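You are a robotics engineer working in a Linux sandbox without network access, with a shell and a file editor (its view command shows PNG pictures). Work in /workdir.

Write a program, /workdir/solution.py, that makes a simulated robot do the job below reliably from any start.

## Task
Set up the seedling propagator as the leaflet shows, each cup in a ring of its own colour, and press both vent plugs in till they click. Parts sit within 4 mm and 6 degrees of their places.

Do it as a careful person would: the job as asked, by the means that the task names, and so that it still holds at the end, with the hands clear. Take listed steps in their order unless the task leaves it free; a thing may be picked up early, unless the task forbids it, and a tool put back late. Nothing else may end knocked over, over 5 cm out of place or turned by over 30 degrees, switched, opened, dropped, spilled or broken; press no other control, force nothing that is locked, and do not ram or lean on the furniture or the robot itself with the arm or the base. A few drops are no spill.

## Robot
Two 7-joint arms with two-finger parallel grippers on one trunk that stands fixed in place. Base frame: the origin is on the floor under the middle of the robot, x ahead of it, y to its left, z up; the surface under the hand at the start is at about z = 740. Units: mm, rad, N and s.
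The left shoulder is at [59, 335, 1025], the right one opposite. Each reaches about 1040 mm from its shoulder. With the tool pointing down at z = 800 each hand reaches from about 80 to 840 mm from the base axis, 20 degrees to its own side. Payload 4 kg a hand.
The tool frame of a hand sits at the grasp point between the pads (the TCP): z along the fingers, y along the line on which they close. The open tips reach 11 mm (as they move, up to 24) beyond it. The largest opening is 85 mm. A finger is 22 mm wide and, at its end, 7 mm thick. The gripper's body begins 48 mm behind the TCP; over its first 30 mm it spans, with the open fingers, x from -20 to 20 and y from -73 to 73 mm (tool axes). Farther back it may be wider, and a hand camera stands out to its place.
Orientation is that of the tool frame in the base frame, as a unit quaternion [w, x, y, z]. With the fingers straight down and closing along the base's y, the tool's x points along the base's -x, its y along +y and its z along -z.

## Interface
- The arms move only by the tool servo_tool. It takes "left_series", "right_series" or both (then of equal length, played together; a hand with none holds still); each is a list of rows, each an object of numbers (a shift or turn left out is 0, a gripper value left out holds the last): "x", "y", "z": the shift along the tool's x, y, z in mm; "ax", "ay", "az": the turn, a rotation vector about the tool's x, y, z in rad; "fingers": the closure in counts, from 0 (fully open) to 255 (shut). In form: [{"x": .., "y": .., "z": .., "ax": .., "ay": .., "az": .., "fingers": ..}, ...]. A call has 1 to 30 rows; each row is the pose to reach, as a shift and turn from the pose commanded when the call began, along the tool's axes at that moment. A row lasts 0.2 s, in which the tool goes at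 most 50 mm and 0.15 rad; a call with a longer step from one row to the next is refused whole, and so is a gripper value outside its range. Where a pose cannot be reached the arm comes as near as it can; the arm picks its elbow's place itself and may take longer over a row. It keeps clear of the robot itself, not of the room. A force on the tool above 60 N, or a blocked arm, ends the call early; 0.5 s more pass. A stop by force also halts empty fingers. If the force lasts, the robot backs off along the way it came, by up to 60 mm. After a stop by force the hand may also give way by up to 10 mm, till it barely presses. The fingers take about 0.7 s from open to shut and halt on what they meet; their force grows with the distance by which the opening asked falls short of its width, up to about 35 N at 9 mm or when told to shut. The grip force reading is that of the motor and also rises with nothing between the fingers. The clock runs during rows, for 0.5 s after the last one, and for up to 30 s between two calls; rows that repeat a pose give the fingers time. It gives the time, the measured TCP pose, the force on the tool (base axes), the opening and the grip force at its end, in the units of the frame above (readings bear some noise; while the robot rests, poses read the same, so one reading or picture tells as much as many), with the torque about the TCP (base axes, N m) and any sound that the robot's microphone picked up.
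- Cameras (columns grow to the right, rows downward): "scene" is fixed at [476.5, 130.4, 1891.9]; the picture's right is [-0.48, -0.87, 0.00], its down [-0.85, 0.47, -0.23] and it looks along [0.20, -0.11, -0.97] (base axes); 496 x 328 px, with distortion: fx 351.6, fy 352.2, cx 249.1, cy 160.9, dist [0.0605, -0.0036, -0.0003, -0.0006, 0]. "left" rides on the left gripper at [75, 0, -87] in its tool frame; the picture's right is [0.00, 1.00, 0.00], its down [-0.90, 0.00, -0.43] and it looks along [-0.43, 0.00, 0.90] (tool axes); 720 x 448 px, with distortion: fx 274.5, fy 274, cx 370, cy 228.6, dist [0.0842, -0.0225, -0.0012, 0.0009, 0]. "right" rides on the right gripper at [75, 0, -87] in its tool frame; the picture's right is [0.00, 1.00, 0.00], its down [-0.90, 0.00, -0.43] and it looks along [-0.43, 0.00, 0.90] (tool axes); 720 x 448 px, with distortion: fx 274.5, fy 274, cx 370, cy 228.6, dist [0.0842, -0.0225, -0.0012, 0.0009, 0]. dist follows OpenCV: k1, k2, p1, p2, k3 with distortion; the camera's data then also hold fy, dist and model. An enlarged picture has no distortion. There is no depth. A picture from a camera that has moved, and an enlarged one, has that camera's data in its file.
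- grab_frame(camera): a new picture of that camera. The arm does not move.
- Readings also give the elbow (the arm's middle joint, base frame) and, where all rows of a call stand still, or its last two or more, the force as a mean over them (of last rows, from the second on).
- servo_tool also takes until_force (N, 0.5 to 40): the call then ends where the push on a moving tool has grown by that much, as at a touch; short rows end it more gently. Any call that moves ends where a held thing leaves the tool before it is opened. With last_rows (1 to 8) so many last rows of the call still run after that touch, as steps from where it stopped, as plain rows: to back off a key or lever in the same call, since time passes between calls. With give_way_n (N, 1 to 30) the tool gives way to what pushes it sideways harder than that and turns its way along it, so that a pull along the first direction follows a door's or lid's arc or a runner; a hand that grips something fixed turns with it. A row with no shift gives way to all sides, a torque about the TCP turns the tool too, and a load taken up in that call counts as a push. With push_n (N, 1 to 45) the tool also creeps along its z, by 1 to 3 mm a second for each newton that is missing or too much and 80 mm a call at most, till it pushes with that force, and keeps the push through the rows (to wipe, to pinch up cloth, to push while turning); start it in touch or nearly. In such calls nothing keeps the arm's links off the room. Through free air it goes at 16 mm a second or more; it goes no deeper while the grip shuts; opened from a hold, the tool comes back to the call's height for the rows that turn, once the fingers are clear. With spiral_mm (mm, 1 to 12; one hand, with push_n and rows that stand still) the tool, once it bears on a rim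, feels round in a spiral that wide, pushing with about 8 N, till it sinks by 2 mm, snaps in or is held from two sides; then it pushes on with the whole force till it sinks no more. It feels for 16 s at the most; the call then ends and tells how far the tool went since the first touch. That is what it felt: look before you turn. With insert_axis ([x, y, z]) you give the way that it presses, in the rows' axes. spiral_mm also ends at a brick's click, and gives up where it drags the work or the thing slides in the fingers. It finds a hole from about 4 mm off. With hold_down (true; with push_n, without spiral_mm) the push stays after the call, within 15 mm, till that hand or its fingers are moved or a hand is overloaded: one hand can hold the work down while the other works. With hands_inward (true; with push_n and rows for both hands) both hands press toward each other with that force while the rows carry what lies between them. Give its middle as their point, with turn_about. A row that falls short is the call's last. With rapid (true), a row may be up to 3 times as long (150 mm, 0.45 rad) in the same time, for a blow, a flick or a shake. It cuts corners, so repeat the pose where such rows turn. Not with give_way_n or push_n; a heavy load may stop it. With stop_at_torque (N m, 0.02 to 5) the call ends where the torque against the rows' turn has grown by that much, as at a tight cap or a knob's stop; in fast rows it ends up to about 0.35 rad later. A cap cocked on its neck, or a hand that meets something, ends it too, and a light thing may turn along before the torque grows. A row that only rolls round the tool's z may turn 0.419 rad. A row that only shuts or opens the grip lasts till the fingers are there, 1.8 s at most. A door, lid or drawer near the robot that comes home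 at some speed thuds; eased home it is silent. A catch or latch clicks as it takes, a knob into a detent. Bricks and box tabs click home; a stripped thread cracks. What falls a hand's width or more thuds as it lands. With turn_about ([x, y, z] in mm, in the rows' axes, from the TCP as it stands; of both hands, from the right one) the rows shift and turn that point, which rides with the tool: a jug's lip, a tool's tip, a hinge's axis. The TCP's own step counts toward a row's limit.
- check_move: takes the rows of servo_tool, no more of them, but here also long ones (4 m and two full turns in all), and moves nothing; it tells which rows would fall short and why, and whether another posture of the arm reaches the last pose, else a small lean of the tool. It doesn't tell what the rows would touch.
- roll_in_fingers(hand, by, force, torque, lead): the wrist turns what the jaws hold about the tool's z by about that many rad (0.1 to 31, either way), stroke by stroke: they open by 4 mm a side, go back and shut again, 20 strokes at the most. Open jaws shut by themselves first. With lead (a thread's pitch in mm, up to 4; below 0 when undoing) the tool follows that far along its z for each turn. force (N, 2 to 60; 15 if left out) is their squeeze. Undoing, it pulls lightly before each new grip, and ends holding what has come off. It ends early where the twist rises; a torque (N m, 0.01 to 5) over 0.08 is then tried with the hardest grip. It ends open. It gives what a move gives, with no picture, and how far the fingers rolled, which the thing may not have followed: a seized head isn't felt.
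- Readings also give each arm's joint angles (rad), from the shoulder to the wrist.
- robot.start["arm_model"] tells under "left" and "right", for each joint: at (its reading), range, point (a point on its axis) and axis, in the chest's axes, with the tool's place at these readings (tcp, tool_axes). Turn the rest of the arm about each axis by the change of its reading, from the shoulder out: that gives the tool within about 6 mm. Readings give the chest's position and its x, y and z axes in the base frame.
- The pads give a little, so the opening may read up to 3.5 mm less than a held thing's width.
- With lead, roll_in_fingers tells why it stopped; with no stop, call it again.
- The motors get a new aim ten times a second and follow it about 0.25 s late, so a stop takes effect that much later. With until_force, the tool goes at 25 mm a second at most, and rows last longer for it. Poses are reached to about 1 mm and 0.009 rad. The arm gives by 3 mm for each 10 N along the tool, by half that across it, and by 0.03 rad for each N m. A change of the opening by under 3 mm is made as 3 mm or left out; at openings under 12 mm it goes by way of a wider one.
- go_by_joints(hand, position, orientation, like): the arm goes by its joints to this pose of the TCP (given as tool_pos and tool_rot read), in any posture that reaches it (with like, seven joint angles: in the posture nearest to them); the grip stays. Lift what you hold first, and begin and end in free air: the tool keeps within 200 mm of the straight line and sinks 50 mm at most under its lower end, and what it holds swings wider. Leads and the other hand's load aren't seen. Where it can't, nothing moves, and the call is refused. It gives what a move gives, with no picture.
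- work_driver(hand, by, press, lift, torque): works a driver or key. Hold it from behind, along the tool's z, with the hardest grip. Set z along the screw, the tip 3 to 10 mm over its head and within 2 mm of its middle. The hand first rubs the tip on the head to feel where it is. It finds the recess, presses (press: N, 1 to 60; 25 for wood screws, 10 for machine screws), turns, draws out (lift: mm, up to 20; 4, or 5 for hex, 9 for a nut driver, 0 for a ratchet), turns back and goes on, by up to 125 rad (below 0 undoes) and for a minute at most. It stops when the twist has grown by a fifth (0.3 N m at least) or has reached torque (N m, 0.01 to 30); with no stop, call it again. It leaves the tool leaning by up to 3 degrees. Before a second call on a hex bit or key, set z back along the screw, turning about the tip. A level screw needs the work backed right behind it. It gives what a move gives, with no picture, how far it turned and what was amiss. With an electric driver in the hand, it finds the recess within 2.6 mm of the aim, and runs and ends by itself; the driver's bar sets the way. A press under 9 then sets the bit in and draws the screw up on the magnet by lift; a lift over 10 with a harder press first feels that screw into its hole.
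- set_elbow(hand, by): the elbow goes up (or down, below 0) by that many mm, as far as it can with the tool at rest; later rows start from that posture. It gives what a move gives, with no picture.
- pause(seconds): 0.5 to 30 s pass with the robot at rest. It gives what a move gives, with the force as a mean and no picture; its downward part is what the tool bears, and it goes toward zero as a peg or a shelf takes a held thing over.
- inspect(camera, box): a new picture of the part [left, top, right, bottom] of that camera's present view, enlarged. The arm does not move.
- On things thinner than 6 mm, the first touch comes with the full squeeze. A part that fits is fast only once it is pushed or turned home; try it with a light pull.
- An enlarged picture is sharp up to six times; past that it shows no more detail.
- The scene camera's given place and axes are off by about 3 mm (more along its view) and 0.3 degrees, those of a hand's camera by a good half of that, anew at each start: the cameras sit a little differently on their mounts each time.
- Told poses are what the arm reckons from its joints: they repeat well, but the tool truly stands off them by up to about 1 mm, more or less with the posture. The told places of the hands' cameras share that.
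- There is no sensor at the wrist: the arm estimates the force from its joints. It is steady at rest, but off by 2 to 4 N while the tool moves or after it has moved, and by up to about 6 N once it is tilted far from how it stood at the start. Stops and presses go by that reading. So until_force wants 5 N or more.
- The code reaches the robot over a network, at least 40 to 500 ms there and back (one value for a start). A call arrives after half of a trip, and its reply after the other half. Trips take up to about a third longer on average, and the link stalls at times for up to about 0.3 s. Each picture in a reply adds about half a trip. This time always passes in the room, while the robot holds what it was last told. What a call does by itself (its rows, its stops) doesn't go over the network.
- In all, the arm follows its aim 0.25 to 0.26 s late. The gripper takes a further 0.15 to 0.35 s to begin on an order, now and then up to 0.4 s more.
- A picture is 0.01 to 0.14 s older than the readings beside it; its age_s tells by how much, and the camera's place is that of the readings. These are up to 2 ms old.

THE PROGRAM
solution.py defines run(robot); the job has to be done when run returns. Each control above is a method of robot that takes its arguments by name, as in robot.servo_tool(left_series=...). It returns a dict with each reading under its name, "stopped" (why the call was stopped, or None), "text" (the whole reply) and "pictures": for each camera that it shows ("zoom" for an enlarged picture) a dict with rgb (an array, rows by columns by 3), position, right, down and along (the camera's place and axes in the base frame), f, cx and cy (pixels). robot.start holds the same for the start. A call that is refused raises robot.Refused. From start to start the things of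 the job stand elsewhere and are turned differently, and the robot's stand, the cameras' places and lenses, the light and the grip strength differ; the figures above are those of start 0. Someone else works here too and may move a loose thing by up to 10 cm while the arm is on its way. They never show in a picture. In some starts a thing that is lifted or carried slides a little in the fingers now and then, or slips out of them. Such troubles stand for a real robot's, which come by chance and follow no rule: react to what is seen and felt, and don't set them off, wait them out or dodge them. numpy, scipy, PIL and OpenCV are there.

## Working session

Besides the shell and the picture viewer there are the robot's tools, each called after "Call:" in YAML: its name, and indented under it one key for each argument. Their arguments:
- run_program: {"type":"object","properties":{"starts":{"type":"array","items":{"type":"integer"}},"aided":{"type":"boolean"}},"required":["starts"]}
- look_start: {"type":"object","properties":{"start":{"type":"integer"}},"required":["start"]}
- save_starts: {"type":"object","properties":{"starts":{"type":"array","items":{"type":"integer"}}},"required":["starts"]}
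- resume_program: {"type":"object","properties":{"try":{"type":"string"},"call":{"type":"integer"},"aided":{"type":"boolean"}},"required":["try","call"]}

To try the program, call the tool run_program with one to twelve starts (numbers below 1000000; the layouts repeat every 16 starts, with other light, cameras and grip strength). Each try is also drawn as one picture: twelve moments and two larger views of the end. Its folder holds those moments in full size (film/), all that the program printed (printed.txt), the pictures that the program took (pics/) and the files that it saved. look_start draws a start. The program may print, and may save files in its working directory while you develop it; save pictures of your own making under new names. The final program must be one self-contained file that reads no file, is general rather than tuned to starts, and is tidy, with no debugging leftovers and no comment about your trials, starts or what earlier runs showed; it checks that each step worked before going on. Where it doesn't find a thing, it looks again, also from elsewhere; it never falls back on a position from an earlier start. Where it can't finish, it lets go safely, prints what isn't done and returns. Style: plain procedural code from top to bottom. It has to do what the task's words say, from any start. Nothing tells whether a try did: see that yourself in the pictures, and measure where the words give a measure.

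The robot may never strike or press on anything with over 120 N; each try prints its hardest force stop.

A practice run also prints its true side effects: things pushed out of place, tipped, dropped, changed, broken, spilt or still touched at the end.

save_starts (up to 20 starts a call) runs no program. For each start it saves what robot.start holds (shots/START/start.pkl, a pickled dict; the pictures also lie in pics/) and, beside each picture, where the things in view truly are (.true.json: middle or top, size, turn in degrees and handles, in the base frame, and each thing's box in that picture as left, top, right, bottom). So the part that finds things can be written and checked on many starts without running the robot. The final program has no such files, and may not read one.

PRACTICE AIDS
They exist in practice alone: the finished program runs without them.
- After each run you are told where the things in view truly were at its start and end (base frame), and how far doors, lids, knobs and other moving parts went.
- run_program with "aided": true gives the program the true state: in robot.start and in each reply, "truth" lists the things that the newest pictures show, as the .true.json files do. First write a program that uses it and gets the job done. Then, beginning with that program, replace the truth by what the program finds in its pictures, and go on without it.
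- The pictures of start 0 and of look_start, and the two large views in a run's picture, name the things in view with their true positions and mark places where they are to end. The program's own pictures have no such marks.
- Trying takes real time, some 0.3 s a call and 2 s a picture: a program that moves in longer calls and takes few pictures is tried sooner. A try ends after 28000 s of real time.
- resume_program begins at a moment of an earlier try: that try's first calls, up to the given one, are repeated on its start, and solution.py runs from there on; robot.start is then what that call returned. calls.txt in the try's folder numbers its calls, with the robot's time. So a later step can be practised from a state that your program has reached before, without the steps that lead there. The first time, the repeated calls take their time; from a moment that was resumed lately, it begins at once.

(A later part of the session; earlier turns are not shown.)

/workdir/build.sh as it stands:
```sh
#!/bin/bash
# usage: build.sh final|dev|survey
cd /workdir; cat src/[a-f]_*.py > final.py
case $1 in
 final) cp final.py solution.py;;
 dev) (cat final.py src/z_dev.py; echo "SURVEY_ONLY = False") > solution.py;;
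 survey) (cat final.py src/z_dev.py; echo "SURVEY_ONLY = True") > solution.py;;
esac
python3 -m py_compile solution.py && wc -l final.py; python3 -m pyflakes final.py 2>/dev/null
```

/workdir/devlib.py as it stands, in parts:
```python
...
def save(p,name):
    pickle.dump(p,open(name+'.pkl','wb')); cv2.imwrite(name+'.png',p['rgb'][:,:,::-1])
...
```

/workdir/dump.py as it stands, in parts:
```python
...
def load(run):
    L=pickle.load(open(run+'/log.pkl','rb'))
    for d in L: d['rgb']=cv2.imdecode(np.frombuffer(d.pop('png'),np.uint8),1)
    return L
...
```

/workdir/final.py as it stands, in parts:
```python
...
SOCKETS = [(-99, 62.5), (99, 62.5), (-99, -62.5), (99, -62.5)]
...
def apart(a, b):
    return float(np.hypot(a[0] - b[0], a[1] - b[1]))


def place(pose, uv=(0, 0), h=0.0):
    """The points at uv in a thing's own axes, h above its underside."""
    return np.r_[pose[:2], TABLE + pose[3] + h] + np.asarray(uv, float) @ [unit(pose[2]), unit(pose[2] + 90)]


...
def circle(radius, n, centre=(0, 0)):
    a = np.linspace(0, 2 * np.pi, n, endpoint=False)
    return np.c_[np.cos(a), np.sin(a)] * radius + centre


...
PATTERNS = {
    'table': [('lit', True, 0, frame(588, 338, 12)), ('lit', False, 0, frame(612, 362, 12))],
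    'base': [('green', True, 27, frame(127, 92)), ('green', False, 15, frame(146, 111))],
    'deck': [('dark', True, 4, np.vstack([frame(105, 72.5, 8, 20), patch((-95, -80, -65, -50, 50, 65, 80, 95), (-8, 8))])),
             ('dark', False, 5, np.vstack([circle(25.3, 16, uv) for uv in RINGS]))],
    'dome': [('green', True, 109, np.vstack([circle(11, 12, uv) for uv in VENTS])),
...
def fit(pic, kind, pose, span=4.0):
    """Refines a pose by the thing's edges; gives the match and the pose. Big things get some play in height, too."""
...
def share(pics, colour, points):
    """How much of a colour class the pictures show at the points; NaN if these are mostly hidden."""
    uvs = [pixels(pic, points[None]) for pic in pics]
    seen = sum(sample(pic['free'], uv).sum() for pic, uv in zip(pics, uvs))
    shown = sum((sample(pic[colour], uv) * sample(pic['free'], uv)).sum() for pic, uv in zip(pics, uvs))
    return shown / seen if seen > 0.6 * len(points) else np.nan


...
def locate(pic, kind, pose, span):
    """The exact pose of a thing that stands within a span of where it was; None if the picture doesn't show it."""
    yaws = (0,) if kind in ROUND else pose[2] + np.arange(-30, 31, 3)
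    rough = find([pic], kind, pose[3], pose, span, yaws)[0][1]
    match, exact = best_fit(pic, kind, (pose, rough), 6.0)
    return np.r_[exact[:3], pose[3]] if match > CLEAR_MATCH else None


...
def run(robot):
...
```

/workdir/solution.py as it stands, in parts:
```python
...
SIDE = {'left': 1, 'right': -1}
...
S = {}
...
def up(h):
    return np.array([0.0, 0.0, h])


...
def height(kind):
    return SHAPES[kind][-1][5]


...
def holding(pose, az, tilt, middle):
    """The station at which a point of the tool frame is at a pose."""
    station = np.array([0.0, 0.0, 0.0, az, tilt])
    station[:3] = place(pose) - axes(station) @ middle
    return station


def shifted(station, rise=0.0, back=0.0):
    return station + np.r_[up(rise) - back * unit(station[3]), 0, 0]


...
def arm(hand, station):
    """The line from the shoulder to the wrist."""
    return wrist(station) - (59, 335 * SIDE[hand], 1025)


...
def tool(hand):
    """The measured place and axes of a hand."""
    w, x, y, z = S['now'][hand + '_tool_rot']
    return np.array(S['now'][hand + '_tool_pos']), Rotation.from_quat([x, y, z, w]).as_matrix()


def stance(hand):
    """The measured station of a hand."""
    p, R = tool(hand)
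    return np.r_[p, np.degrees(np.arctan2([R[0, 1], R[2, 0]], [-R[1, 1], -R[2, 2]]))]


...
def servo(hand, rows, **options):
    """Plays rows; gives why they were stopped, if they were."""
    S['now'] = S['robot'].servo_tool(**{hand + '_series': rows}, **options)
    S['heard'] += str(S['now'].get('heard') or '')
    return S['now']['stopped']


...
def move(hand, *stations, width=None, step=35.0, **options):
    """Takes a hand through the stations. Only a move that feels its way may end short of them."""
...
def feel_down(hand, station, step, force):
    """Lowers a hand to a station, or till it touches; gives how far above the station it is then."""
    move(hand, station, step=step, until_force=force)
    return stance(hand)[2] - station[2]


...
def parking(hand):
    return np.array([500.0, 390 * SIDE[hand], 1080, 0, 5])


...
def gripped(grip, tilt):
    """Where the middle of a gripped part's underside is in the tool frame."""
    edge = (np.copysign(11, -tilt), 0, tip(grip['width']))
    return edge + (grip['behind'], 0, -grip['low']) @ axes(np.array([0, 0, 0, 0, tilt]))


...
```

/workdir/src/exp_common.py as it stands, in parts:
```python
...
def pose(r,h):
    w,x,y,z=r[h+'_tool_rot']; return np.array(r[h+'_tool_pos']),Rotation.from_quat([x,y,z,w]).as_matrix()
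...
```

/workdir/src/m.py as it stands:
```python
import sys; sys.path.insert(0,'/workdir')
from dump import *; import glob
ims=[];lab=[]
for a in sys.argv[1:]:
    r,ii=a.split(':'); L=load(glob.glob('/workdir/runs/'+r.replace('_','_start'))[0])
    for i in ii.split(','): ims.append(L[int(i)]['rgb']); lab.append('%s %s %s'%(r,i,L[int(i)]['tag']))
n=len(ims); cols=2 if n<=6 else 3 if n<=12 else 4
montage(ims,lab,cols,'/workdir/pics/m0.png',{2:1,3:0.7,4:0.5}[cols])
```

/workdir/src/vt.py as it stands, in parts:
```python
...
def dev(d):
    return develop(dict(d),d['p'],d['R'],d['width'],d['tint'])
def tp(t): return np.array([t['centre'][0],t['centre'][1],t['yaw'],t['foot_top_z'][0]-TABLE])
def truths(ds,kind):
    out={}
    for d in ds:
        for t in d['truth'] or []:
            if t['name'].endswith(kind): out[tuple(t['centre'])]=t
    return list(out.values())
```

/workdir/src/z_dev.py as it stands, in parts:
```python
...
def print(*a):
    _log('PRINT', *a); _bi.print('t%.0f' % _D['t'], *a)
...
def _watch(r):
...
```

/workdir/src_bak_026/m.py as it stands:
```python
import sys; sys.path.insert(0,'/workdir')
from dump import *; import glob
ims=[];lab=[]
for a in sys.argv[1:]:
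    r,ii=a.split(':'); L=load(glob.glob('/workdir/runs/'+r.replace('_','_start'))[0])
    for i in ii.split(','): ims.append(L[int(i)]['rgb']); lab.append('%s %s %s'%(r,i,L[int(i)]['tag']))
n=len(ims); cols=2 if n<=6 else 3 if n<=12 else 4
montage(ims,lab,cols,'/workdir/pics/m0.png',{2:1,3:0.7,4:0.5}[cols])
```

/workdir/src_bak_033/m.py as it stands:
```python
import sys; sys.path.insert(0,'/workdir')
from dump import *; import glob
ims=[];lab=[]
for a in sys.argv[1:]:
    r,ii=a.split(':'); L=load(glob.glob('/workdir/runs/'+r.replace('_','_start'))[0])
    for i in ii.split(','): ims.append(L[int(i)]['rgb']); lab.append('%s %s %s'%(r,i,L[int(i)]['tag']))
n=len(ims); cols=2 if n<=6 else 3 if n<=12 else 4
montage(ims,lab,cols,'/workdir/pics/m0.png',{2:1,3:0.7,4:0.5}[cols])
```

```bash
cd /workdir; for f in $(grep -l "not between the fingers" runs/0[23]*/log.txt); do echo "== $f"; grep -B7 "not between the fingers" $f | grep -E "fit |EXAMINED|PRINT" | cut -c1-170; done | head -70; ls runs/037_start1000/pics | head -100 | tr '\n' ' '
```

```text
== runs/020_start53/log.txt
    fit plug 0.74 [713.3 144.1   0.    0. ] err [1.3 2.1 0.  0. ] tilt 0
    fit plug 0.74 [713.3 144.1   0.    0. ] err [1.3 2.1 0.  0. ] tilt 0
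    fit plug 0.05 [708.2 147.8   0.    0. ] err [-67.8  29.8   0.    0. ] tilt 0
PRINT skip the plug is not between the fingers
== runs/022_start76/log.txt
    fit cup 0.64 [ 543.3 -582.7    0.     0. ] err [-0.7  2.3  0.   0. ] tilt 0
    fit cup 0.64 [ 543.3 -582.7    0.     0. ] err [-0.7  2.3  0.   0. ] tilt 0
    fit cup 0.05 [ 539.3 -587.1    0.     0. ] err [ 9.3 83.9  0.   0. ] tilt 0
PRINT Looking again, as the cup is not between the fingers
== runs/024_start83/log.txt
    fit cup 0.69 [634.8 -80.    0.    0. ] err [1.8 2.  0.  0. ] tilt 0
    EXAMINED True cup white [634.8 -80.    0.    0. ] 1.00
    fit cup 0.05 [631.9 -76.1   0.    0. ] err [ 55.9 -29.1   0.    0. ] tilt 1
PRINT Looking again, as the cup is not between the fingers
== runs/024_start85/log.txt
    fit dome 0.72 [ 937.9  299.2 -172.     0. ] err [-1.1 -1.8  0.   0. ] tilt 0
    EXAMINED True dome None [ 937.9  299.2 -172.     0. ] 0.91
    fit dome 0.07 [ 941.1  294.9 -170.7    0. ] err [-29.9 -82.1   1.3   0. ] tilt 0
PRINT Looking again, as the dome is not between the fingers
== runs/026_start131/log.txt
    fit cup 0.69 [ 560.8 -255.3    0.     0. ] err [-2.2  1.7  0.   0. ] tilt 0
    EXAMINED True cup white [ 560.8 -255.3    0.     0. ] 1.00
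    fit cup 0.06 [ 560.7 -258.2    0.     0. ] err [-14.3  95.8   0.    0. ] tilt 0
PRINT Looking again, as the cup is not between the fingers
== runs/026_start134/log.txt
    fit cup 0.36 [ 764.3 -126.5    0.     9. ] err [ 4.3  6.5  0.  -5. ] tilt 46
    EXAMINED True cup white [ 764.3 -126.5    0.     9. ] 0.83
    fit cup 0.31 [ 759.2 -131.4    0.     9. ] err [ 0.2  2.6  0.  -4. ] tilt 26
PRINT Looking again, as the cup is not between the fingers
== runs/032_start252/log.txt
    fit plug 0.69 [ 562.5 -207.2    0.     0. ] err [-0.5  0.8  0.   0. ] tilt 0
    EXAMINED True plug None [ 562.5 -207.2    0.     0. ] 1.00
    fit plug 0.07 [ 564.  -203.3    0.     0. ] err [15.  63.7  0.   0. ] tilt 0
PRINT Looking again, as the plug is not between the fingers
== runs/032_start285/log.txt
    fit dome 0.73 [1026.9  404.1 -173.5   -0.6] err [ 0.9  2.1  0.5 -0.6] tilt 0
    EXAMINED True dome None [1026.9  404.1 -173.5    0. ] 0.95
    fit dome 0.61 [1023.   403.2 -173.5    2.8] err [-3.   1.2  0.5  2.8] tilt 0
PRINT Looking again, as the dome is not between the fingers
== runs/033_start144/log.txt
    fit dome 0.76 [763.5 270.5 -95.7  -0.2] err [ 0.5 -1.5  0.3 -0.2] tilt 0
    EXAMINED True dome None [763.5 270.5 -95.7   0. ] 0.84
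    fit dome 0.05 [768.  266.  -92.8   0. ] err [-54.   -2.    2.2   0. ] tilt 0
PRINT Looking again, as the dome is not between the fingers
== runs/033_start297/log.txt
    fit cup 0.59 [ 609.  -379.1    0.     0. ] err [1.  4.9 0.  0. ] tilt 0
    EXAMINED True cup yellow [ 609.  -379.1    0.     0. ] 0.94
    fit cup 0.06 [ 606.8 -384.3    0.     0. ] err [-33.2 -80.3   0.    0. ] tilt 0
PRINT Looking again, as the cup is not between the fingers
== runs/035_start152/log.txt
    fit dome 0.76 [725.4 339.5 -74.1  -0.6] err [ 0.4  2.5 -0.1 -0.6] tilt 0
    EXAMINED True dome None [725.4 339.5 -74.1   0. ] 0.93
    fit dome 0.07 [723.4 341.7 -73.5   1.8] err [-11.6  94.7   0.5   1.8] tilt 0
PRINT Looking again, as the dome is not between the fingers
== runs/036_start152/log.txt
    fit cup 0.37 [ 759.3 -166.8    0.     9. ] err [  5.3   4.2   0.  -30. ] tilt 3
    EXAMINED True cup red [ 759.3 -166.8    0.     9. ] 0.96
    fit cup 0.24 [ 758.9 -162.1    0.     9. ] err [  4.9   8.9   0.  -30. ] tilt 3
PRINT Looking again, as the cup is not between the fingers
== runs/036_start158/log.txt
    fit cup 0.44 [ 754.3 -174.5    0.     9. ] err [  0.3   0.5   0.  -34. ] tilt 0
    EXAMINED True cup red [ 754.3 -174.5    0.     9. ] 0.96
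    fit cup 0.25 [ 752.4 -180.1    0.     9. ] err [ -1.6  -5.1   0.  -34. ] tilt 0
PRINT Looking again, as the cup is not between the fingers
== runs/036_start159/log.txt
    fit cup 0.56 [ 535.6 -346.1    0.     0. ] err [ 1.6 -1.1  0.   0. ] tilt 0
    EXAMINED True cup red [ 535.6 -346.1    0.     0. ] 0.99
    fit cup 0.05 [ 531.7 -351.     0.     0. ] err [-13.3  59.    0.    0. ] tilt 0
PRINT Looking again, as the cup is not between the fingers
000_left.json 000_left.png 000_right.json 000_right.png 000_scene.json 000_scene.png 010_left.json 010_left.png 013_left.json 013_left.png 015_left.json 015_left.png 019_right.json 019_right.png 021_right.json 021_right.png 024_right.json 024_right.png 027_right.json 027_right.png 031_right.json 031_right.png 036_right.json 036_right.png 047_right.json 047_right.png 056_left.json 056_left.png 060_left.json 060_left.png 065_left.json 065_left.png 075_left.json 075_left.png 078_left.json 078_left.png 081_left.json 081_left.png 086_left.json 086_left.png 094_left.json 094_left.png 099_right.json 099_right.png 103_right.json 103_right.png 107_right.json 107_right.png 117_right.json 117_right.png 120_right.json 120_right.png 122_right.json 122_right.png 125_right.json 125_right.png 131_right.json 131_right.png 139_right.json 139_right.png 141_right.json 141_right.png 145_right.json 145_right.png 150_left.json 150_left.png 152_left.json 152_left.png 155_left.json 155_left.png 158_right.json 158_right.png 160_right.json 160_right.png 163_right.json 163_right.png 166_right.json 166_right.png 169_right.json 169_right.png 174_right.json 174_right.png 183_right.json 183_right.png 189_left.json 189_left.png 192_left.json 192_left.png 197_left.json 197_left.png 204_left.json 204_left.png 209_right.json 209_right.png 212_right.json 212_right.png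 220_right.json 220_right.png 230_right.json 230_right.png 
```

```bash
cd /workdir; python3 -c "
from PIL import Image
import glob
def m(run,ids):
    ims=[Image.open(glob.glob('runs/%s/pics/%s_*.png'%(run,i))[0]) for i in ids]
    W=Image.new('RGB',(720*len(ims),448))
    for k,i in enumerate(ims): W.paste(i,(720*k,0))
    return W
m('037_start1000',['141','145']).save('pics/m1.png')
"; ls runs/037_start1002/pics | grep png | tr '\n' ' '; echo; ls runs/037_start1003/pics | grep png | tr '\n' ' '
```

```text
000_left.png 000_right.png 000_scene.png 010_left.png 013_left.png 016_left.png 020_right.png 022_right.png 025_right.png 031_left.png 035_left.png 040_left.png 049_left.png 051_left.png 055_left.png 060_left.png 069_left.png 072_left.png 075_left.png 080_left.png 090_left.png 092_left.png 096_left.png 101_left.png 109_left.png 115_right.png 117_right.png 121_right.png 128_right.png 137_right.png 142_left.png 145_left.png 150_left.png 159_left.png 161_left.png 164_left.png 169_left.png 171_left.png 173_left.png 177_right.png 180_right.png 183_right.png 188_left.png 191_left.png 196_left.png 206_left.png 211_right.png 214_right.png 221_right.png 229_right.png 235_left.png 238_left.png 242_left.png 253_left.png 255_left.png 258_left.png 263_left.png 270_left.png 275_right.png 278_right.png 284_right.png 292_right.png 297_left.png 300_left.png 309_left.png 311_left.png 314_left.png 318_left.png 326_left.png 328_left.png 331_left.png 335_left.png 346_left.png 355_left.png 361_right.png 364_right.png 369_right.png 376_right.png 385_right.png 
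000_left.png 000_right.png 000_scene.png 010_left.png 013_left.png 015_left.png 019_right.png 021_right.png 024_right.png 027_right.png 031_right.png 036_right.png 044_right.png 050_left.png 054_left.png 059_left.png 070_left.png 076_left.png 080_left.png 085_left.png 094_left.png 099_right.png 103_right.png 107_right.png 118_right.png 120_right.png 122_right.png 126_right.png 133_right.png 141_right.png 143_right.png 146_right.png 152_right.png 160_right.png 163_right.png 167_right.png 173_left.png 176_left.png 178_left.png 181_right.png 184_right.png 188_right.png 192_right.png 195_right.png 203_right.png 213_right.png 217_right.png 220_right.png 224_right.png 232_right.png 237_left.png 241_left.png 245_left.png 254_left.png 258_right.png 261_right.png 267_right.png 274_right.png 277_right.png 281_right.png 286_right.png 295_right.png 300_left.png 302_left.png 305_left.png 309_left.png 317_left.png 319_left.png 322_left.png 326_left.png 335_left.png 342_left.png 348_right.png 351_right.png 356_right.png 364_right.png 374_right.png 
```

View /workdir/pics/m1.png

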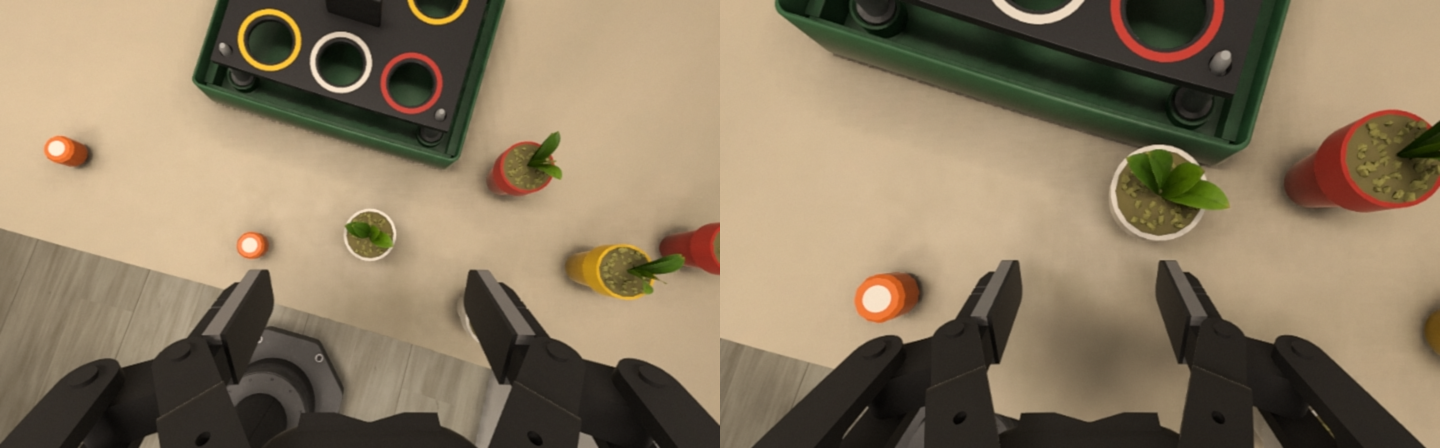

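```bash
cd /workdir; cat src/vt.py; cat > src/t47.py <<'EOF'
exec(open('/workdir/src/vt.py').read())
import sys,re
from multiprocessing import Pool
def work(run):
    try: L=load(run)
    except Exception: return []
    out=[]
    m=re.search(r"lens \{(.*?)\}",open(run+'/log.txt').read()); lens=eval('{'+m[1]+'}') if m else {}
    for i,d in enumerate(L):
        if d['tag'].startswith('sight_base') and d['tag'].endswith('deck') and d['truth']:
            s=lens.get(d['hand'][0],1); d=dict(d,f=d['f']*s,fy=d['fy']*s); pic=dev(d)
            tb=truths([d],'base')
            if not tb: continue
            tb=tp(tb[0]); tb[3]=0; base=locate(pic,'base',tb,25); legs=truths([d],'leg')
            if base is None or not legs: continue
            for k,uv in enumerate(SOCKETS):
                g=np.r_[place(base,uv)[:2],0,4]
                t=min(legs,key=lambda c:apart(tp(c),g)); c=tp(t); ok=apart(c,g)<6 and t['tilt']<8
                m,q=fit(pic,'leg',g,3.0)
                top=float(share([pic],'metal',np.vstack([place(g,circle(1.2,4),h) for h in (28,32,36,40)])))
                out.append((ok,round(m,2),round(top,2),round(float(share([pic],'metal',place(g,PATTERNS['leg'][0][3],4))),2),run[-12:],i,k,int(d['tilt']),round(apart(q,g),1),t['tilt'],round(apart(c,g))))
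    return out
if __name__=='__main__':
    R=sum(Pool(2).map(work,sorted(g for a in sys.argv[1:] for g in glob.glob('/workdir/runs/%s_*'%a))),[])
    P=[r for r in R if r[0]]; N=[r for r in R if not r[0]]
    print(len(P),len(N))
    for key in (1,2):
        print('pos lowest',*sorted(P,key=lambda r:r[key])[:10],sep='\n')
    print('neg',*sorted(N,key=lambda r:-r[1])[:25],sep='\n')
EOF
OMP_NUM_THREADS=1 timeout 550 python3 src/t47.py 028 029 030 031 032 033 034 035 036; python3 src/m.py 036_152:71,108
```

```text
import sys; sys.path.insert(0,'/workdir')
import numpy as np, cv2, time, glob
from dump import load, montage
np.set_printoptions(precision=1,suppress=True,linewidth=220)
exec(''.join(open(f).read() for f in sorted(glob.glob('/workdir/src/[a-f]_*.py'))))
RUNS=['008_start0','010_start2','010_start3','010_start6','010_start13']
def prep(run):
    L=load('/workdir/runs/'+run)
    tint={h:table_tint([d for d in L if d['hand']==h and 'survey' in d['tag']][:3]) for h in SIDE}
    for d in L: d['tint']=tint[d['hand']]
    return L
def dev(d):
    return develop(dict(d),d['p'],d['R'],d['width'],d['tint'])
def tp(t): return np.array([t['centre'][0],t['centre'][1],t['yaw'],t['foot_top_z'][0]-TABLE])
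def truths(ds,kind):
    out={}
    for d in ds:
        for t in d['truth'] or []:
            if t['name'].endswith(kind): out[tuple(t['centre'])]=t
    return list(out.values())
124 8
pos lowest
(True, 0.0, nan, nan, '032_start127', 22, 2, 34, 3.6, 0, 0)
(True, 0.0, nan, nan, '032_start127', 22, 3, 34, 7.9, 0, 2)
(True, 0.0, nan, nan, '032_start202', 33, 2, 35, 3.2, 0, 1)
(True, 0.0, nan, nan, '032_start202', 33, 3, 35, 7.9, 0, 2)
(True, 0.0, nan, nan, '032_start208', 22, 2, 34, 7.9, 0, 1)
(True, 0.0, nan, nan, '032_start230', 22, 2, 39, 7.9, 0, 3)
(True, 0.0, nan, nan, '032_start239', 23, 3, 34, 7.9, 0, 4)
(True, 0.0, nan, nan, '032_start252', 22, 3, 35, 7.9, 0, 1)
(True, 0.0, nan, nan, '032_start257', 22, 2, 35, 7.4, 0, 3)
(True, 0.0, nan, nan, '032_start257', 22, 3, 35, 3.3, 0, 2)
pos lowest
(True, 0.6, 1.0, 0.91, '032_start127', 22, 0, 34, 0.9, 0, 1)
(True, 0.6, 1.0, 1.0, '032_start127', 22, 1, 34, 0.9, 0, 1)
(True, 0.0, nan, nan, '032_start127', 22, 2, 34, 3.6, 0, 0)
(True, 0.0, nan, nan, '032_start127', 22, 3, 34, 7.9, 0, 2)
(True, 0.58, 1.0, 0.95, '032_start202', 33, 0, 35, 0.3, 0, 2)
(True, 0.59, 1.0, 0.99, '032_start202', 33, 1, 35, 0.8, 0, 2)
(True, 0.0, nan, nan, '032_start202', 33, 2, 35, 3.2, 0, 1)
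(True, 0.0, nan, nan, '032_start202', 33, 3, 35, 7.9, 0, 2)
(True, 0.6, 1.0, 0.97, '032_start208', 22, 0, 34, 0.4, 0, 1)
(True, 0.59, 1.0, 1.0, '032_start208', 22, 1, 34, 1.2, 0, 0)
neg
(False, 0.4, 1.0, 0.58, '036_start152', 108, 0, 34, 2.3, 70, 11)
(False, 0.39, 1.0, 0.58, '036_start152', 133, 0, 34, 2.3, 70, 12)
(False, 0.3, 0.48, 0.76, '036_start152', 71, 1, 35, 5.8, 80, 10)
(False, 0.3, 0.0, 0.0, '036_start152', 108, 1, 34, 5.0, 97, 32)
(False, 0.12, nan, nan, '036_start152', 108, 2, 34, 7.4, 82, 13)
(False, 0.1, nan, nan, '036_start152', 133, 2, 34, 7.3, 82, 12)
(False, 0.04, nan, nan, '036_start152', 133, 3, 34, 5.2, 108, 6)
(False, 0.03, nan, nan, '036_start152', 108, 3, 34, 3.4, 108, 6)
```

View /workdir/pics/m0.png

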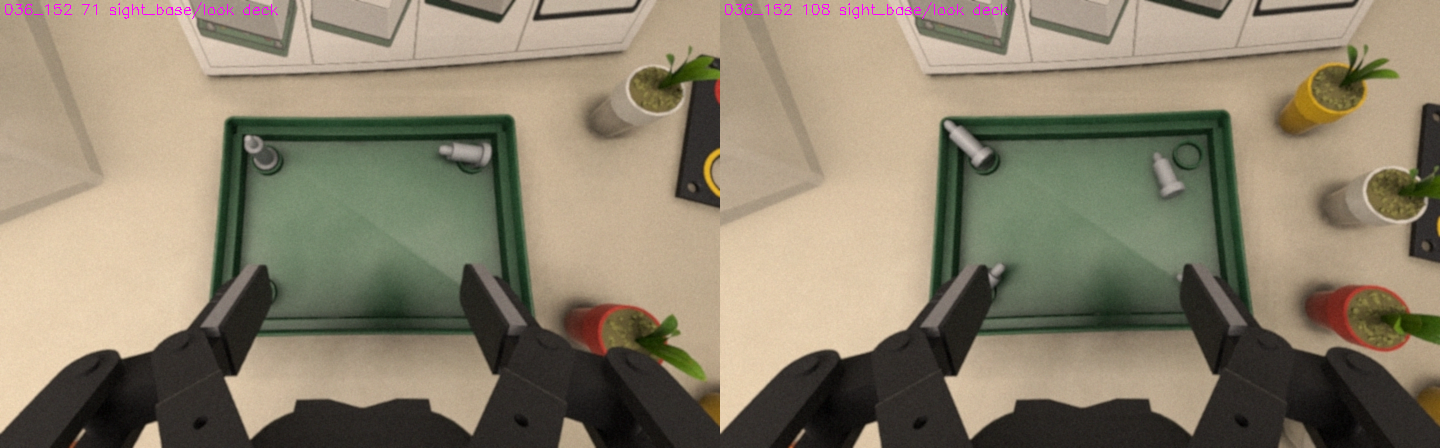

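```bash
cd /workdir; sed -i 's/P=\[r for r in R if r\[0\]\]/P=[r for r in R if r[0] and r[3]==r[3]]/' src/t47.py; OMP_NUM_THREADS=1 timeout 550 python3 src/t47.py 028 029 030 031 032 033 034 035 036 | head -24; grep -h -A3 "seated/look" runs/03[2-6]*/log.txt | grep "fit leg" | awk '{print $3}' | sort -n | uniq -c | head -20
```

```text
62 8
pos lowest
(True, 0.54, 1.0, 0.96, '033_start141', 22, 0, 39, 0.9, 0, 1)
(True, 0.54, 1.0, 0.99, '033_start141', 22, 1, 39, 0.7, 0, 1)
(True, 0.55, 1.0, 0.95, '032_start262', 22, 1, 39, 1.3, 0, 1)
(True, 0.55, 1.0, 1.0, '033_start134', 22, 1, 39, 1.4, 0, 2)
(True, 0.55, 1.0, 0.87, '033_start262', 22, 0, 40, 0.7, 0, 2)
(True, 0.55, 1.0, 0.97, '036_start134', 22, 0, 39, 1.1, 0, 3)
(True, 0.56, 1.0, 0.9, '032_start252', 22, 0, 35, 0.5, 0, 1)
(True, 0.56, 1.0, 0.92, '032_start252', 22, 1, 35, 0.5, 0, 1)
(True, 0.56, 1.0, 0.89, '032_start262', 22, 0, 39, 1.2, 0, 1)
(True, 0.56, 1.0, 0.88, '032_start262', 31, 0, 39, 1.0, 0, 2)
pos lowest
(True, 0.6, 1.0, 0.91, '032_start127', 22, 0, 34, 0.9, 0, 1)
(True, 0.6, 1.0, 1.0, '032_start127', 22, 1, 34, 0.9, 0, 1)
(True, 0.58, 1.0, 0.95, '032_start202', 33, 0, 35, 0.3, 0, 2)
(True, 0.59, 1.0, 0.99, '032_start202', 33, 1, 35, 0.8, 0, 2)
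(True, 0.6, 1.0, 0.97, '032_start208', 22, 0, 34, 0.4, 0, 1)
(True, 0.59, 1.0, 1.0, '032_start208', 22, 1, 34, 1.2, 0, 0)
(True, 0.58, 1.0, 0.83, '032_start230', 22, 0, 39, 0.9, 0, 2)
(True, 0.57, 1.0, 0.93, '032_start230', 22, 1, 39, 1.1, 0, 2)
(True, 0.62, 1.0, 0.9, '032_start231', 26, 0, 34, 0.7, 0, 3)
(True, 0.59, 1.0, 0.98, '032_start231', 26, 1, 34, 1.2, 0, 3)
neg
      2 0.52
      9 0.53
      4 0.54
      6 0.55
     10 0.56
      9 0.57
      7 0.58
      7 0.59
     12 0.60
      3 0.61
      6 0.62
      9 0.63
     11 0.64
      9 0.65
      2 0.66
      2 0.67
      1 0.68
      1 0.69
```

```bash
cd /workdir; grep -n -B22 -A12 "did not click" runs/036_start159/log.txt | cut -c1-330 | head -60; grep -l "did not click" runs/0[23]*/log.txt; grep -c "arm was blocked" runs/0[23]*/log.txt | grep -v ':0'
```

```text
700-  #354 664 seated/travel/move l [743.2, 43.4, 1007.5] F[1.4, 0.6, 2.4] w85.1 el[294, 210, 1352] q[0.5, 0.7, 0.2, 1.2, -0.2, 0.7, 0.1]  [('stops so far', 3)]
701-  #355 pic 79 seated/look
702-    fit dome 0.46 [778.9 -46.6 -90.4  18. ] err [ 2.9 -2.6 -0.4  0. ] tilt 0
703-    fit dome 0.46 [778.9 -46.6 -90.5  18. ] err [ 2.9 -2.6 -0.5  0. ] tilt 0
704-    fit plug 0.67 [778.1  29.1 -90.4 125. ] err [ 2.1 -1.9  0.   0. ] tilt 0
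705-    fit plug 0.67 [778.1  29.1   0.  125. ] err [ 2.1 -1.9  0.   0. ] tilt 0
706-  #356 666 press/move l [774.7, 30.9, 939.7] F[1.6, -0.1, 2.0] w0.0 el[336, 196, 1313] q[0.5, 0.8, 0.1, 1.2, -0.2, 0.6, 0.1]  [('stops so far', 3)]
707-  #357 667 press/move l [772.5, 30.6, 916.1] F[1.2, -0.4, 1.9] w0.0 el[341, 194, 1305] q[0.5, 0.8, 0.1, 1.2, -0.2, 0.5, 0.1]  [('stops so far', 3)]
708-  #358 669 press/feel_down/feel_down/move l [774.3, 30.4, 910.3] F[0.3, 1.3, 2.5] w0.0 el[343, 191, 1303] q[0.5, 0.8, 0.1, 1.2, -0.2, 0.5, 0.1] stopped in row 5 (left hand): the force on the tool changed by as much as was asked; the commanded pose now li [('stops so far', 3)]
709-    FELT3 short 8.2 miss [ 0.7 -0.5] 
710-  #359 671 press l [772.9, 30.9, 909.4] F[4.6, -0.7, 19.7] w0.0 el[340, 191, 1307] q[0.5, 0.8, 0.1, 1.2, -0.2, 0.4, 0.1]  [('stops so far', 3)]
711-  #360 674 press l [772.5, 31.1, 909.1] F[3.6, 0.3, 27.3] w0.0 el[338, 192, 1309] q[0.5, 0.8, 0.1, 1.3, -0.2, 0.4, 0.1]  [('stops so far', 3)]
712-  #361 677 press l [772.7, 31.2, 909.7] F[-0.2, 2.5, 4.6] w0.0 el[337, 194, 1310] q[0.5, 0.8, 0.1, 1.3, -0.2, 0.4, 0.1] stopped in row 10 (left hand): the arm was blocked; the commanded pose is now the measured one [('stops so far', 4)]
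713-  #362 680 press l [773.1, 31.4, 909.2] F[1.8, 1.3, 5.5] w0.0 el[334, 199, 1315] q[0.5, 0.8, 0.1, 1.4, -0.2, 0.2, 0.1] stopped in row 10 (left hand): the arm was blocked; the commanded pose is now the measured one [('stops so far', 5)]
714-  #363 683 press l [772.8, 31.5, 909.0] F[2.0, 1.9, 5.5] w0.0 el[335, 203, 1317] q[0.5, 0.8, 0.1, 1.4, -0.2, 0.1, 0.1] stopped in row 10 (left hand): the arm was blocked; the commanded pose is now the measured one [('stops so far', 6)]
715-  #364 685 press l [779.6, 28.8, 961.3] F[1.1, 0.7, 0.9] w0.0 el[317, 206, 1334] q[0.5, 0.7, 0.1, 1.4, -0.2, 0.2, 0.1]  [('stops so far', 6)]
716-  #365 688 seated/travel/move l [743.3, 43.1, 1008.0] F[1.3, 1.1, 2.0] w85.1 el[296, 211, 1353] q[0.5, 0.7, 0.2, 1.2, -0.1, 0.7, 0.1]  [('stops so far', 6)]
717-  #366 pic 80 seated/look
718-    fit dome 0.46 [778.  -45.2 -89.4  19.4] err [ 2.  -1.2  0.6  1.4] tilt 0
719-    fit dome 0.46 [778.  -45.2 -89.4  19.4] err [ 2.  -1.2  0.6  1.4] tilt 0
720-    fit plug 0.67 [778.4  29.5 -89.4 125. ] err [ 2.4 -1.5  0.   0. ] tilt 0
721-    fit plug 0.67 [778.3  29.5   0.  125. ] err [ 2.3 -1.5  0.   0. ] tilt 0
722:PRINT Looking again, as the plug did not click
723-  #367 692 survey/travel/move l [473.7, 283.1, 1019.9] F[2.7, 1.2, 0.6] w85.1 el[97, 319, 1443] q[0.4, 0.1, 0.3, 1.9, 0.0, 0.9, -0.1]  [('stops so far', 6)]
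724-  #368 pic 81 survey
725-  #369 694 survey/travel/move l [704.5, 282.9, 1049.4] F[0.4, 0.5, 1.6] w85.1 el[206, 290, 1418] q[0.3, 0.4, 0.3, 1.7, -0.1, 0.2, -0.0]  [('stops so far', 6)]
726-  #370 pic 82 survey
727-  #371 698 survey/travel/move l [521.7, -5.5, 1018.9] F[2.5, 0.4, 1.7] w85.1 el[120, 152, 1401] q[1.3, 0.5, 0.7, 1.6, 0.1, 0.8, -0.8]  [('stops so far', 6)]
728-  #372 pic 83 survey
729-  #373 702 get_ready/park/travel/move l [501.2, 389.9, 1080.5] F[0.8, 1.4, 1.0] w85.1 el[179, 289, 1426] q[0.4, 0.3, 0.7, 1.5, -0.2, 1.4, 0.4]  [('stops so far', 6)]
730-  #374 704 survey/travel/move r [473.2, -417.0, 1020.0] F[0.4, 0.1, -0.2] w85.1 el[97, -372, 1441] q[-0.7, 0.1, -0.5, 1.9, 0.0, 0.9, 0.2]  [('stops so far', 6)]
731-  #375 pic 84 survey
732-  #376 706 survey/travel/move r [651.2, -415.8, 1042.3] F[-0.2, -2.1, 0.1] w85.1 el[173, -408, 1421] q[-0.6, 0.3, -0.5, 1.7, 0.1, 0.4, 0.1]  [('stops so far', 6)]
733-  #377 707 survey/travel/move r [703.1, -416.7, 1050.5] F[0.5, -1.1, -0.2] w85.1 el[200, -418, 1412] q[-0.5, 0.4, -0.4, 1.7, 0.1, 0.2, 0.1]  [('stops so far', 6)]
734-  #378 pic 85 survey
runs/036_start159/log.txt
runs/020_start52/log.txt:2
runs/022_start63/log.txt:11
runs/022_start64/log.txt:10
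runs/022_start68/log.txt:19
runs/022_start73/log.txt:22
runs/022_start75/log.txt:12
runs/024_start83/log.txt:1
runs/024_start85/log.txt:2
runs/024_start87/log.txt:2
runs/024_start92/log.txt:3
runs/024_start93/log.txt:2
runs/024_start96/log.txt:1
runs/025_start115/log.txt:14
runs/025_start124/log.txt:1
runs/026_start128/log.txt:1
runs/026_start130/log.txt:1
runs/026_start133/log.txt:4
runs/026_start134/log.txt:2
runs/026_start137/log.txt:2
runs/032_start127/log.txt:2
runs/032_start208/log.txt:4
runs/032_start231/log.txt:3
runs/032_start239/log.txt:1
runs/032_start252/log.txt:3
runs/032_start257/log.txt:1
runs/032_start291/log.txt:2
runs/033_start141/log.txt:4
runs/033_start144/log.txt:2
runs/033_start202/log.txt:1
runs/033_start230/log.txt:1
runs/033_start262/log.txt:2
runs/033_start285/log.txt:5
runs/033_start297/log.txt:5
runs/035_start152/log.txt:2
runs/036_start134/log.txt:2
runs/036_start152/log.txt:3
runs/036_start154/log.txt:2
runs/036_start156/log.txt:2
runs/036_start158/log.txt:2
runs/036_start159/log.txt:9
```

```bash
cd /workdir; for f in runs/03[2-6]*/log.txt; do echo -n "${f:5:12} "; grep -E "^  #[0-9]+ [0-9]+ (press|press/feel_down/feel_down/move) " $f | python3 -c "
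import sys,re
out=[]
for l in sys.stdin:
    if 'feel_down' in l: out.append('| '+l.split()[3]+' x%d'%float(re.search(r'\[([-\d.]+)',l)[1])); continue
    F=re.search(r'F\[(.*?)\]',l)[1].split(', ')
    out.append(('B' if 'blocked' in l else '%d'%float(F[2]))+('*' if 'snap' in l else ''))
print(' '.join(out))"; done; sed -n 684,699p runs/036_start159/log.txt | cut -c1-200;  grep -A28 -n "#40[0-9] .*press/move" runs/036_start159/log.txt | cut -c1-250 | head -24
```

```text
032_start127 | l x763 18 26 33 B* 3 | r x761 20 26 B* 1
032_start202 
032_start208 | l x766 19 27 B B* 0 | r x767 20 27 B B* 2
032_start230 
032_start231 | l x818 17 B B B* 0 | r x820 19* 0
032_start239 | l x768 19 26 B* -2 | r x765 20 27* -2
032_start252 | l x770 19 B B B* 1 | r x768 20* 1
032_start257 | l x770 19 26 B* 0 | r x770 20 28* -1
032_start262 
032_start285 
032_start291 | l x768 19 27 B B* 0 | r x766 19 26* 0
032_start297 
033_start134 
033_start141 | l x826 19 26 B B* -1 | r x826 17 B B* 0
033_start144 | l x773 18 25 B B* 1 | r x773 20 27* -1
033_start202 | l x773 19 27 B* -2 | r x772 19* -4
033_start230 | r x774 19 26* 0 | r x772 20 27 B* 0
033_start262 | r x768 19 27 B B* 1 | r x770 20 27* 0
033_start285 | l x820 18 B B B* 0 | r x817 17 25 B B* 0
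033_start297 | l x820 18 B B* -1 | r x821 19 B B B* -2
035_start134 
035_start145 
035_start146 
035_start147 
035_start148 
035_start149 
035_start151 
035_start152 
036_start134 | r x768 20 28 B* 0 | r x768 20 27 B* 0
036_start152 | l x769 19 B B B* -2 | r x772 19 26 33* 0
036_start153 | l x817 19 26* -1 | r x817 19* 0
036_start154 | l x768 19* 0 | r x768 19 27 B B* 0
036_start155 | l x768 19 26* -2 | r x766 19* 1
036_start156 | l x769 18 26 B B* 1 | r x769 19* 0
036_start158 | l x770 19 26* -2 | r x764 20 28 B B* 0
036_start159 | l x773 20 27 B B B 0 | l x774 19 27 B B B 0 | l x773 19 26 B B B* 1 | r x772 20 27* 0
  #343 641 seated/travel/move l [743.6, 43.1, 1007.3] F[1.5, 0.3, 2.0] w85.1 el[292, 201, 1351] q[0.5, 0.7, 0.2, 1.2, -0.2, 0.7, 0.1]  
  #344 pic 78 seated/look
    fit dome 0.46 [778.8 -47.3 -90.7  17.6] err [ 2.8 -2.3 -0.7 -0.4] tilt 0
    fit dome 0.46 [778.8 -47.3 -90.7  17.6] err [ 2.8 -2.3 -0.7 -0.4] tilt 0
    fit plug 0.67 [778.2  28.4 -90.7 125. ] err [ 2.2 -1.6  0.   0. ] tilt 0
    fit plug 0.67 [778.2  28.5   0.  125. ] err [ 2.2 -1.5  0.   0. ] tilt 0
  #345 643 press/move l [773.7, 30.4, 939.7] F[1.0, 1.4, 3.8] w0.0 el[332, 185, 1311] q[0.5, 0.8, 0.2, 1.1, -0.3, 0.6, 0.1]  
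  #346 644 press/move l [773.1, 30.0, 916.5] F[0.7, 0.5, 1.6] w0.0 el[338, 183, 1305] q[0.5, 0.8, 0.2, 1.2, -0.3, 0.5, 0.1]  
  #347 646 press/feel_down/feel_down/move l [773.8, 29.8, 910.5] F[-0.4, 0.8, 2.6] w0.0 el[340, 183, 1302] q[0.5, 0.8, 0.2, 1.2, -0.3, 0.5, 0.2] stopped in row 5 (left hand): the force on the tool cha
    FELT3 short 8.4 miss [ 0.2 -0.4] 
  #348 648 press l [772.6, 30.7, 909.5] F[1.6, 0.4, 20.3] w0.0 el[336, 185, 1306] q[0.5, 0.8, 0.2, 1.2, -0.3, 0.4, 0.2]  
  #349 651 press l [772.0, 30.8, 909.4] F[2.2, -0.6, 27.2] w0.0 el[336, 186, 1307] q[0.5, 0.8, 0.2, 1.3, -0.3, 0.4, 0.2]  
  #350 654 press l [772.1, 30.8, 910.0] F[0.1, 0.7, 4.1] w0.0 el[335, 188, 1310] q[0.5, 0.8, 0.2, 1.3, -0.3, 0.4, 0.2] stopped in row 10 (left hand): the arm was blocked; the commanded pose is now the
  #351 657 press l [772.2, 30.5, 909.5] F[1.1, 0.7, 5.7] w0.0 el[333, 195, 1314] q[0.5, 0.8, 0.1, 1.4, -0.3, 0.2, 0.2] stopped in row 10 (left hand): the arm was blocked; the commanded pose is now the
  #352 660 press l [772.7, 30.9, 908.5] F[-2.0, 2.7, 7.7] w0.0 el[335, 203, 1316] q[0.4, 0.8, 0.1, 1.4, -0.3, 0.1, 0.2] stopped in row 10 (left hand): the arm was blocked; the commanded pose is now th
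  #353 662 press l [778.7, 27.2, 961.4] F[0.7, 1.2, 0.6] w0.0 el[316, 202, 1334] q[0.5, 0.7, 0.1, 1.4, -0.3, 0.2, 0.2]  [('stops so far', 3)]
775:  #402 750 press/move l [773.3, 29.8, 939.9] F[0.5, -0.6, 3.8] w0.0 el[318, 152, 1304] q[0.6, 0.8, 0.5, 1.2, -0.6, 0.6, 0.3]  [('stops so far', 6)]
776:  #403 751 press/move l [773.8, 30.4, 916.0] F[0.8, 0.9, 3.3] w0.0 el[326, 150, 1297] q[0.6, 0.9, 0.4, 1.2, -0.6, 0.6, 0.4]  [('stops so far', 6)]
777-  #404 752 press/feel_down/feel_down/move l [773.4, 30.0, 910.2] F[1.6, 1.7, 3.3] w0.0 el[327, 153, 1296] q[0.6, 0.9, 0.4, 1.2, -0.6, 0.5, 0.4] stopped in row 5 (left hand): the force on the tool changed by as much as was asked; the commanded pos
778-    FELT3 short 8.1 miss [ 0.3 -0.4] 
779-  #405 755 press l [772.3, 30.4, 909.7] F[4.5, -1.2, 19.0] w0.0 el[326, 155, 1300] q[0.6, 0.9, 0.4, 1.2, -0.6, 0.5, 0.4]  [('stops so far', 6)]
780-  #406 758 press l [771.7, 30.9, 909.3] F[4.5, -1.9, 26.8] w0.0 el[326, 159, 1302] q[0.6, 0.8, 0.4, 1.3, -0.6, 0.5, 0.4]  [('stops so far', 6)]
781-  #407 761 press l [771.7, 31.0, 909.8] F[1.4, 0.0, 2.9] w0.0 el[324, 162, 1305] q[0.6, 0.8, 0.4, 1.3, -0.6, 0.4, 0.4] stopped in row 10 (left hand): the arm was blocked; the commanded pose is now the measured one [('stops so far', 7)]
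782-  #408 764 press l [771.1, 31.4, 909.4] F[-0.8, 1.5, 5.3] w0.0 el[324, 176, 1312] q[0.5, 0.8, 0.3, 1.4, -0.6, 0.3, 0.5] stopped in row 10 (left hand): the arm was blocked; the commanded pose is now the measured one [('stops so far', 8)]
783-  #409 767 press l [769.8, 32.2, 907.7] F[-0.5, 2.0, 4.7] w0.0 el[330, 194, 1317] q[0.5, 0.8, 0.1, 1.4, -0.6, 0.1, 0.5] stopped in row 10 (left hand): the arm was blocked; the commanded pose is now the measured one [('heard', 'snap'), ('stops so 
784-  #410 768 press l [777.6, 28.7, 960.4] F[0.4, 1.5, 1.2] w0.0 el[308, 184, 1331] q[0.6, 0.8, 0.3, 1.4, -0.6, 0.3, 0.4]  [('stops so far', 9)]
785-  #411 770 seated/travel/move l [743.6, 44.1, 1008.5] F[1.7, -0.3, 2.0] w85.1 el[289, 193, 1350] q[0.6, 0.7, 0.3, 1.2, -0.3, 0.7, 0.2]  [('stops so far', 9)]
786-  #412 pic 91 seated/look
787-    fit dome 0.46 [778.7 -46.7 -90.5  17.6] err [ 2.7 -2.7 -0.5 -0.4] tilt 0
788-    fit dome 0.46 [778.7 -46.7 -90.5  17.6] err [ 2.7 -2.7 -0.5 -0.4] tilt 0
789-    fit plug 0.67 [777.9  29.1 -90.5 125. ] err [ 1.9 -1.9  0.   1. ] tilt 0
790-    fit plug 0.67 [777.9  29.1   0.  125. ] err [ 1.9 -1.9  0.   1. ] tilt 0
791-PLAN plug [ 597.5 -217.5    0.     0. ] -> [ 778.1 -121.7  -90.5  125. ] effort 1.6 right [11.1 35. ] [15.3 35. ] 26 0.2s
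792-  #413 775 get_ready/park/travel/move l [499.0, 388.9, 1079.9] F[0.8, -0.6, 2.1] w85.1 el[170, 310, 1430] q[0.2, 0.3, 0.5, 1.5, -0.1, 1.4, 0.3]  [('stops so far', 9)]
793-  #414 777 examine/examine/travel/move r [549.7, -265.7, 926.8] F[1.0, -2.4, -0.7] w85.1 el[190, -328, 1425] q[0.1, 0.3, -0.1, 2.1, 0.1, 0.3, -0.0]  [('stops so far', 9)]
794-  #415 778 examine/examine/travel/move r [561.1, -225.3, 881.8] F[0.3, -2.0, 0.1] w85.1 el[233, -297, 1407] q[0.2, 0.4, 0.0, 2.2, 0.1, -0.1, -0.1]  [('stops so far', 9)]
795-  #416 pic 92 examine/examine/look
796-    fit plug 0.70 [ 598.4 -217.4    0.     0. ] err [ 1.4 -1.4  0.   0. ] tilt 0
797-    fit plug 0.70 [ 598.4 -217.4    0.     0. ] err [ 1.4 -1.4  0.   0. ] tilt 0
798-    EXAMINED True plug None [ 598.4 -217.4    0.     0. ] 1.00
```

```bash
cd /workdir; cat > src/x_press.py <<'EOF'

def _pl(): return sorted((t for t in _D['truth'] if t['name'].endswith('plug')), key=lambda t: t['centre'][1])
def _run(robot):
    S.update(robot=robot, now=robot.start, things=[], tint={}, lens={}, load=None, heard='', wary=False, tried=[], empty=[], surveys=0)
    S['now'] = robot.pause(seconds=0.5)
    robot.grab_frame(camera='scene') if False else _watch(robot._r.grab_frame(camera='scene'))
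    print([t['centre'] for t in _pl()])
    for hand, k in (('right', 0), ('left', 1)):
        for tilt, lean in VARIANTS:
            t = _pl()[k]; pose = np.array([t['centre'][0], t['centre'][1], 0, 125.0])
            az = np.degrees(np.arctan2(pose[1] - 335 * SIDE[hand], pose[0] - 59))
            top = holding(pose, az, tilt, gripped(dict(width=0, low=height('plug'), behind=0), tilt))
            reach = np.linalg.norm(arm(hand, shifted(top, 30)))
            if reach > 728: print(hand, tilt, 'too far', round(reach)); continue
            move(hand, shifted(top, 60, 20), shifted(top, 30), width=0)
            move(hand, shifted(top, 6))
            feel_down(hand, shifted(top, -8), 3, 5)
            line = arm(hand, top) * (1, 1, 0); out = line / np.linalg.norm(line)
            way = up(-1) - lean * out
            way = tool(hand)[1].T @ way / np.linalg.norm(way)
            s0 = stance(hand); txt = ''
            for force in (27, 36, 45):
                st = servo(hand, [dict(z=0.0)] * 10, push_n=force, insert_axis=way.tolist())
                F = np.array(S['now'][hand + '_ft_force']); d = stance(hand) - s0
                txt += ' | %s F %.0f r%.0f tcp r%.1f z%.1f t%.1f pl r%.1f' % ('B' if st else '', F[2], F @ out, d[:3] @ out, d[2], d[4], (np.array(_pl()[k]['centre']) - t['centre']) @ out)
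            servo(hand, [dict(zip('xyz', (-back * way).tolist())) for back in (10, 20, 32, 45, 55, 55)])
            print(hand[0], tilt, lean, 'reach', round(reach), txt, 'end', np.array(_pl()[k]['centre']) - t['centre'])
        move(hand, shifted(stance(hand), 80, 80), parking(hand))
VARIANTS = [(35, 0.33), (25, 0.33), (25, 0.2), (20, 0.33), (20, 0.2), (20, 0.1), (15, 0.2)]
EOF
./build.sh dev; cat src/x_press.py >> solution.py; tail -2 runs/037_start1001/calls.txt runs/037_start1004/calls.txt 2>/dev/null || (tail -n 2 runs/037_start1001/calls.txt; tail -n 2 runs/037_start1004/calls.txt)
```

```text
1287 final.py
345 651.9 s servo_tool
346 652.9 s servo_tool
301 600.7 s grab_frame
302 604.5 s servo_tool
```

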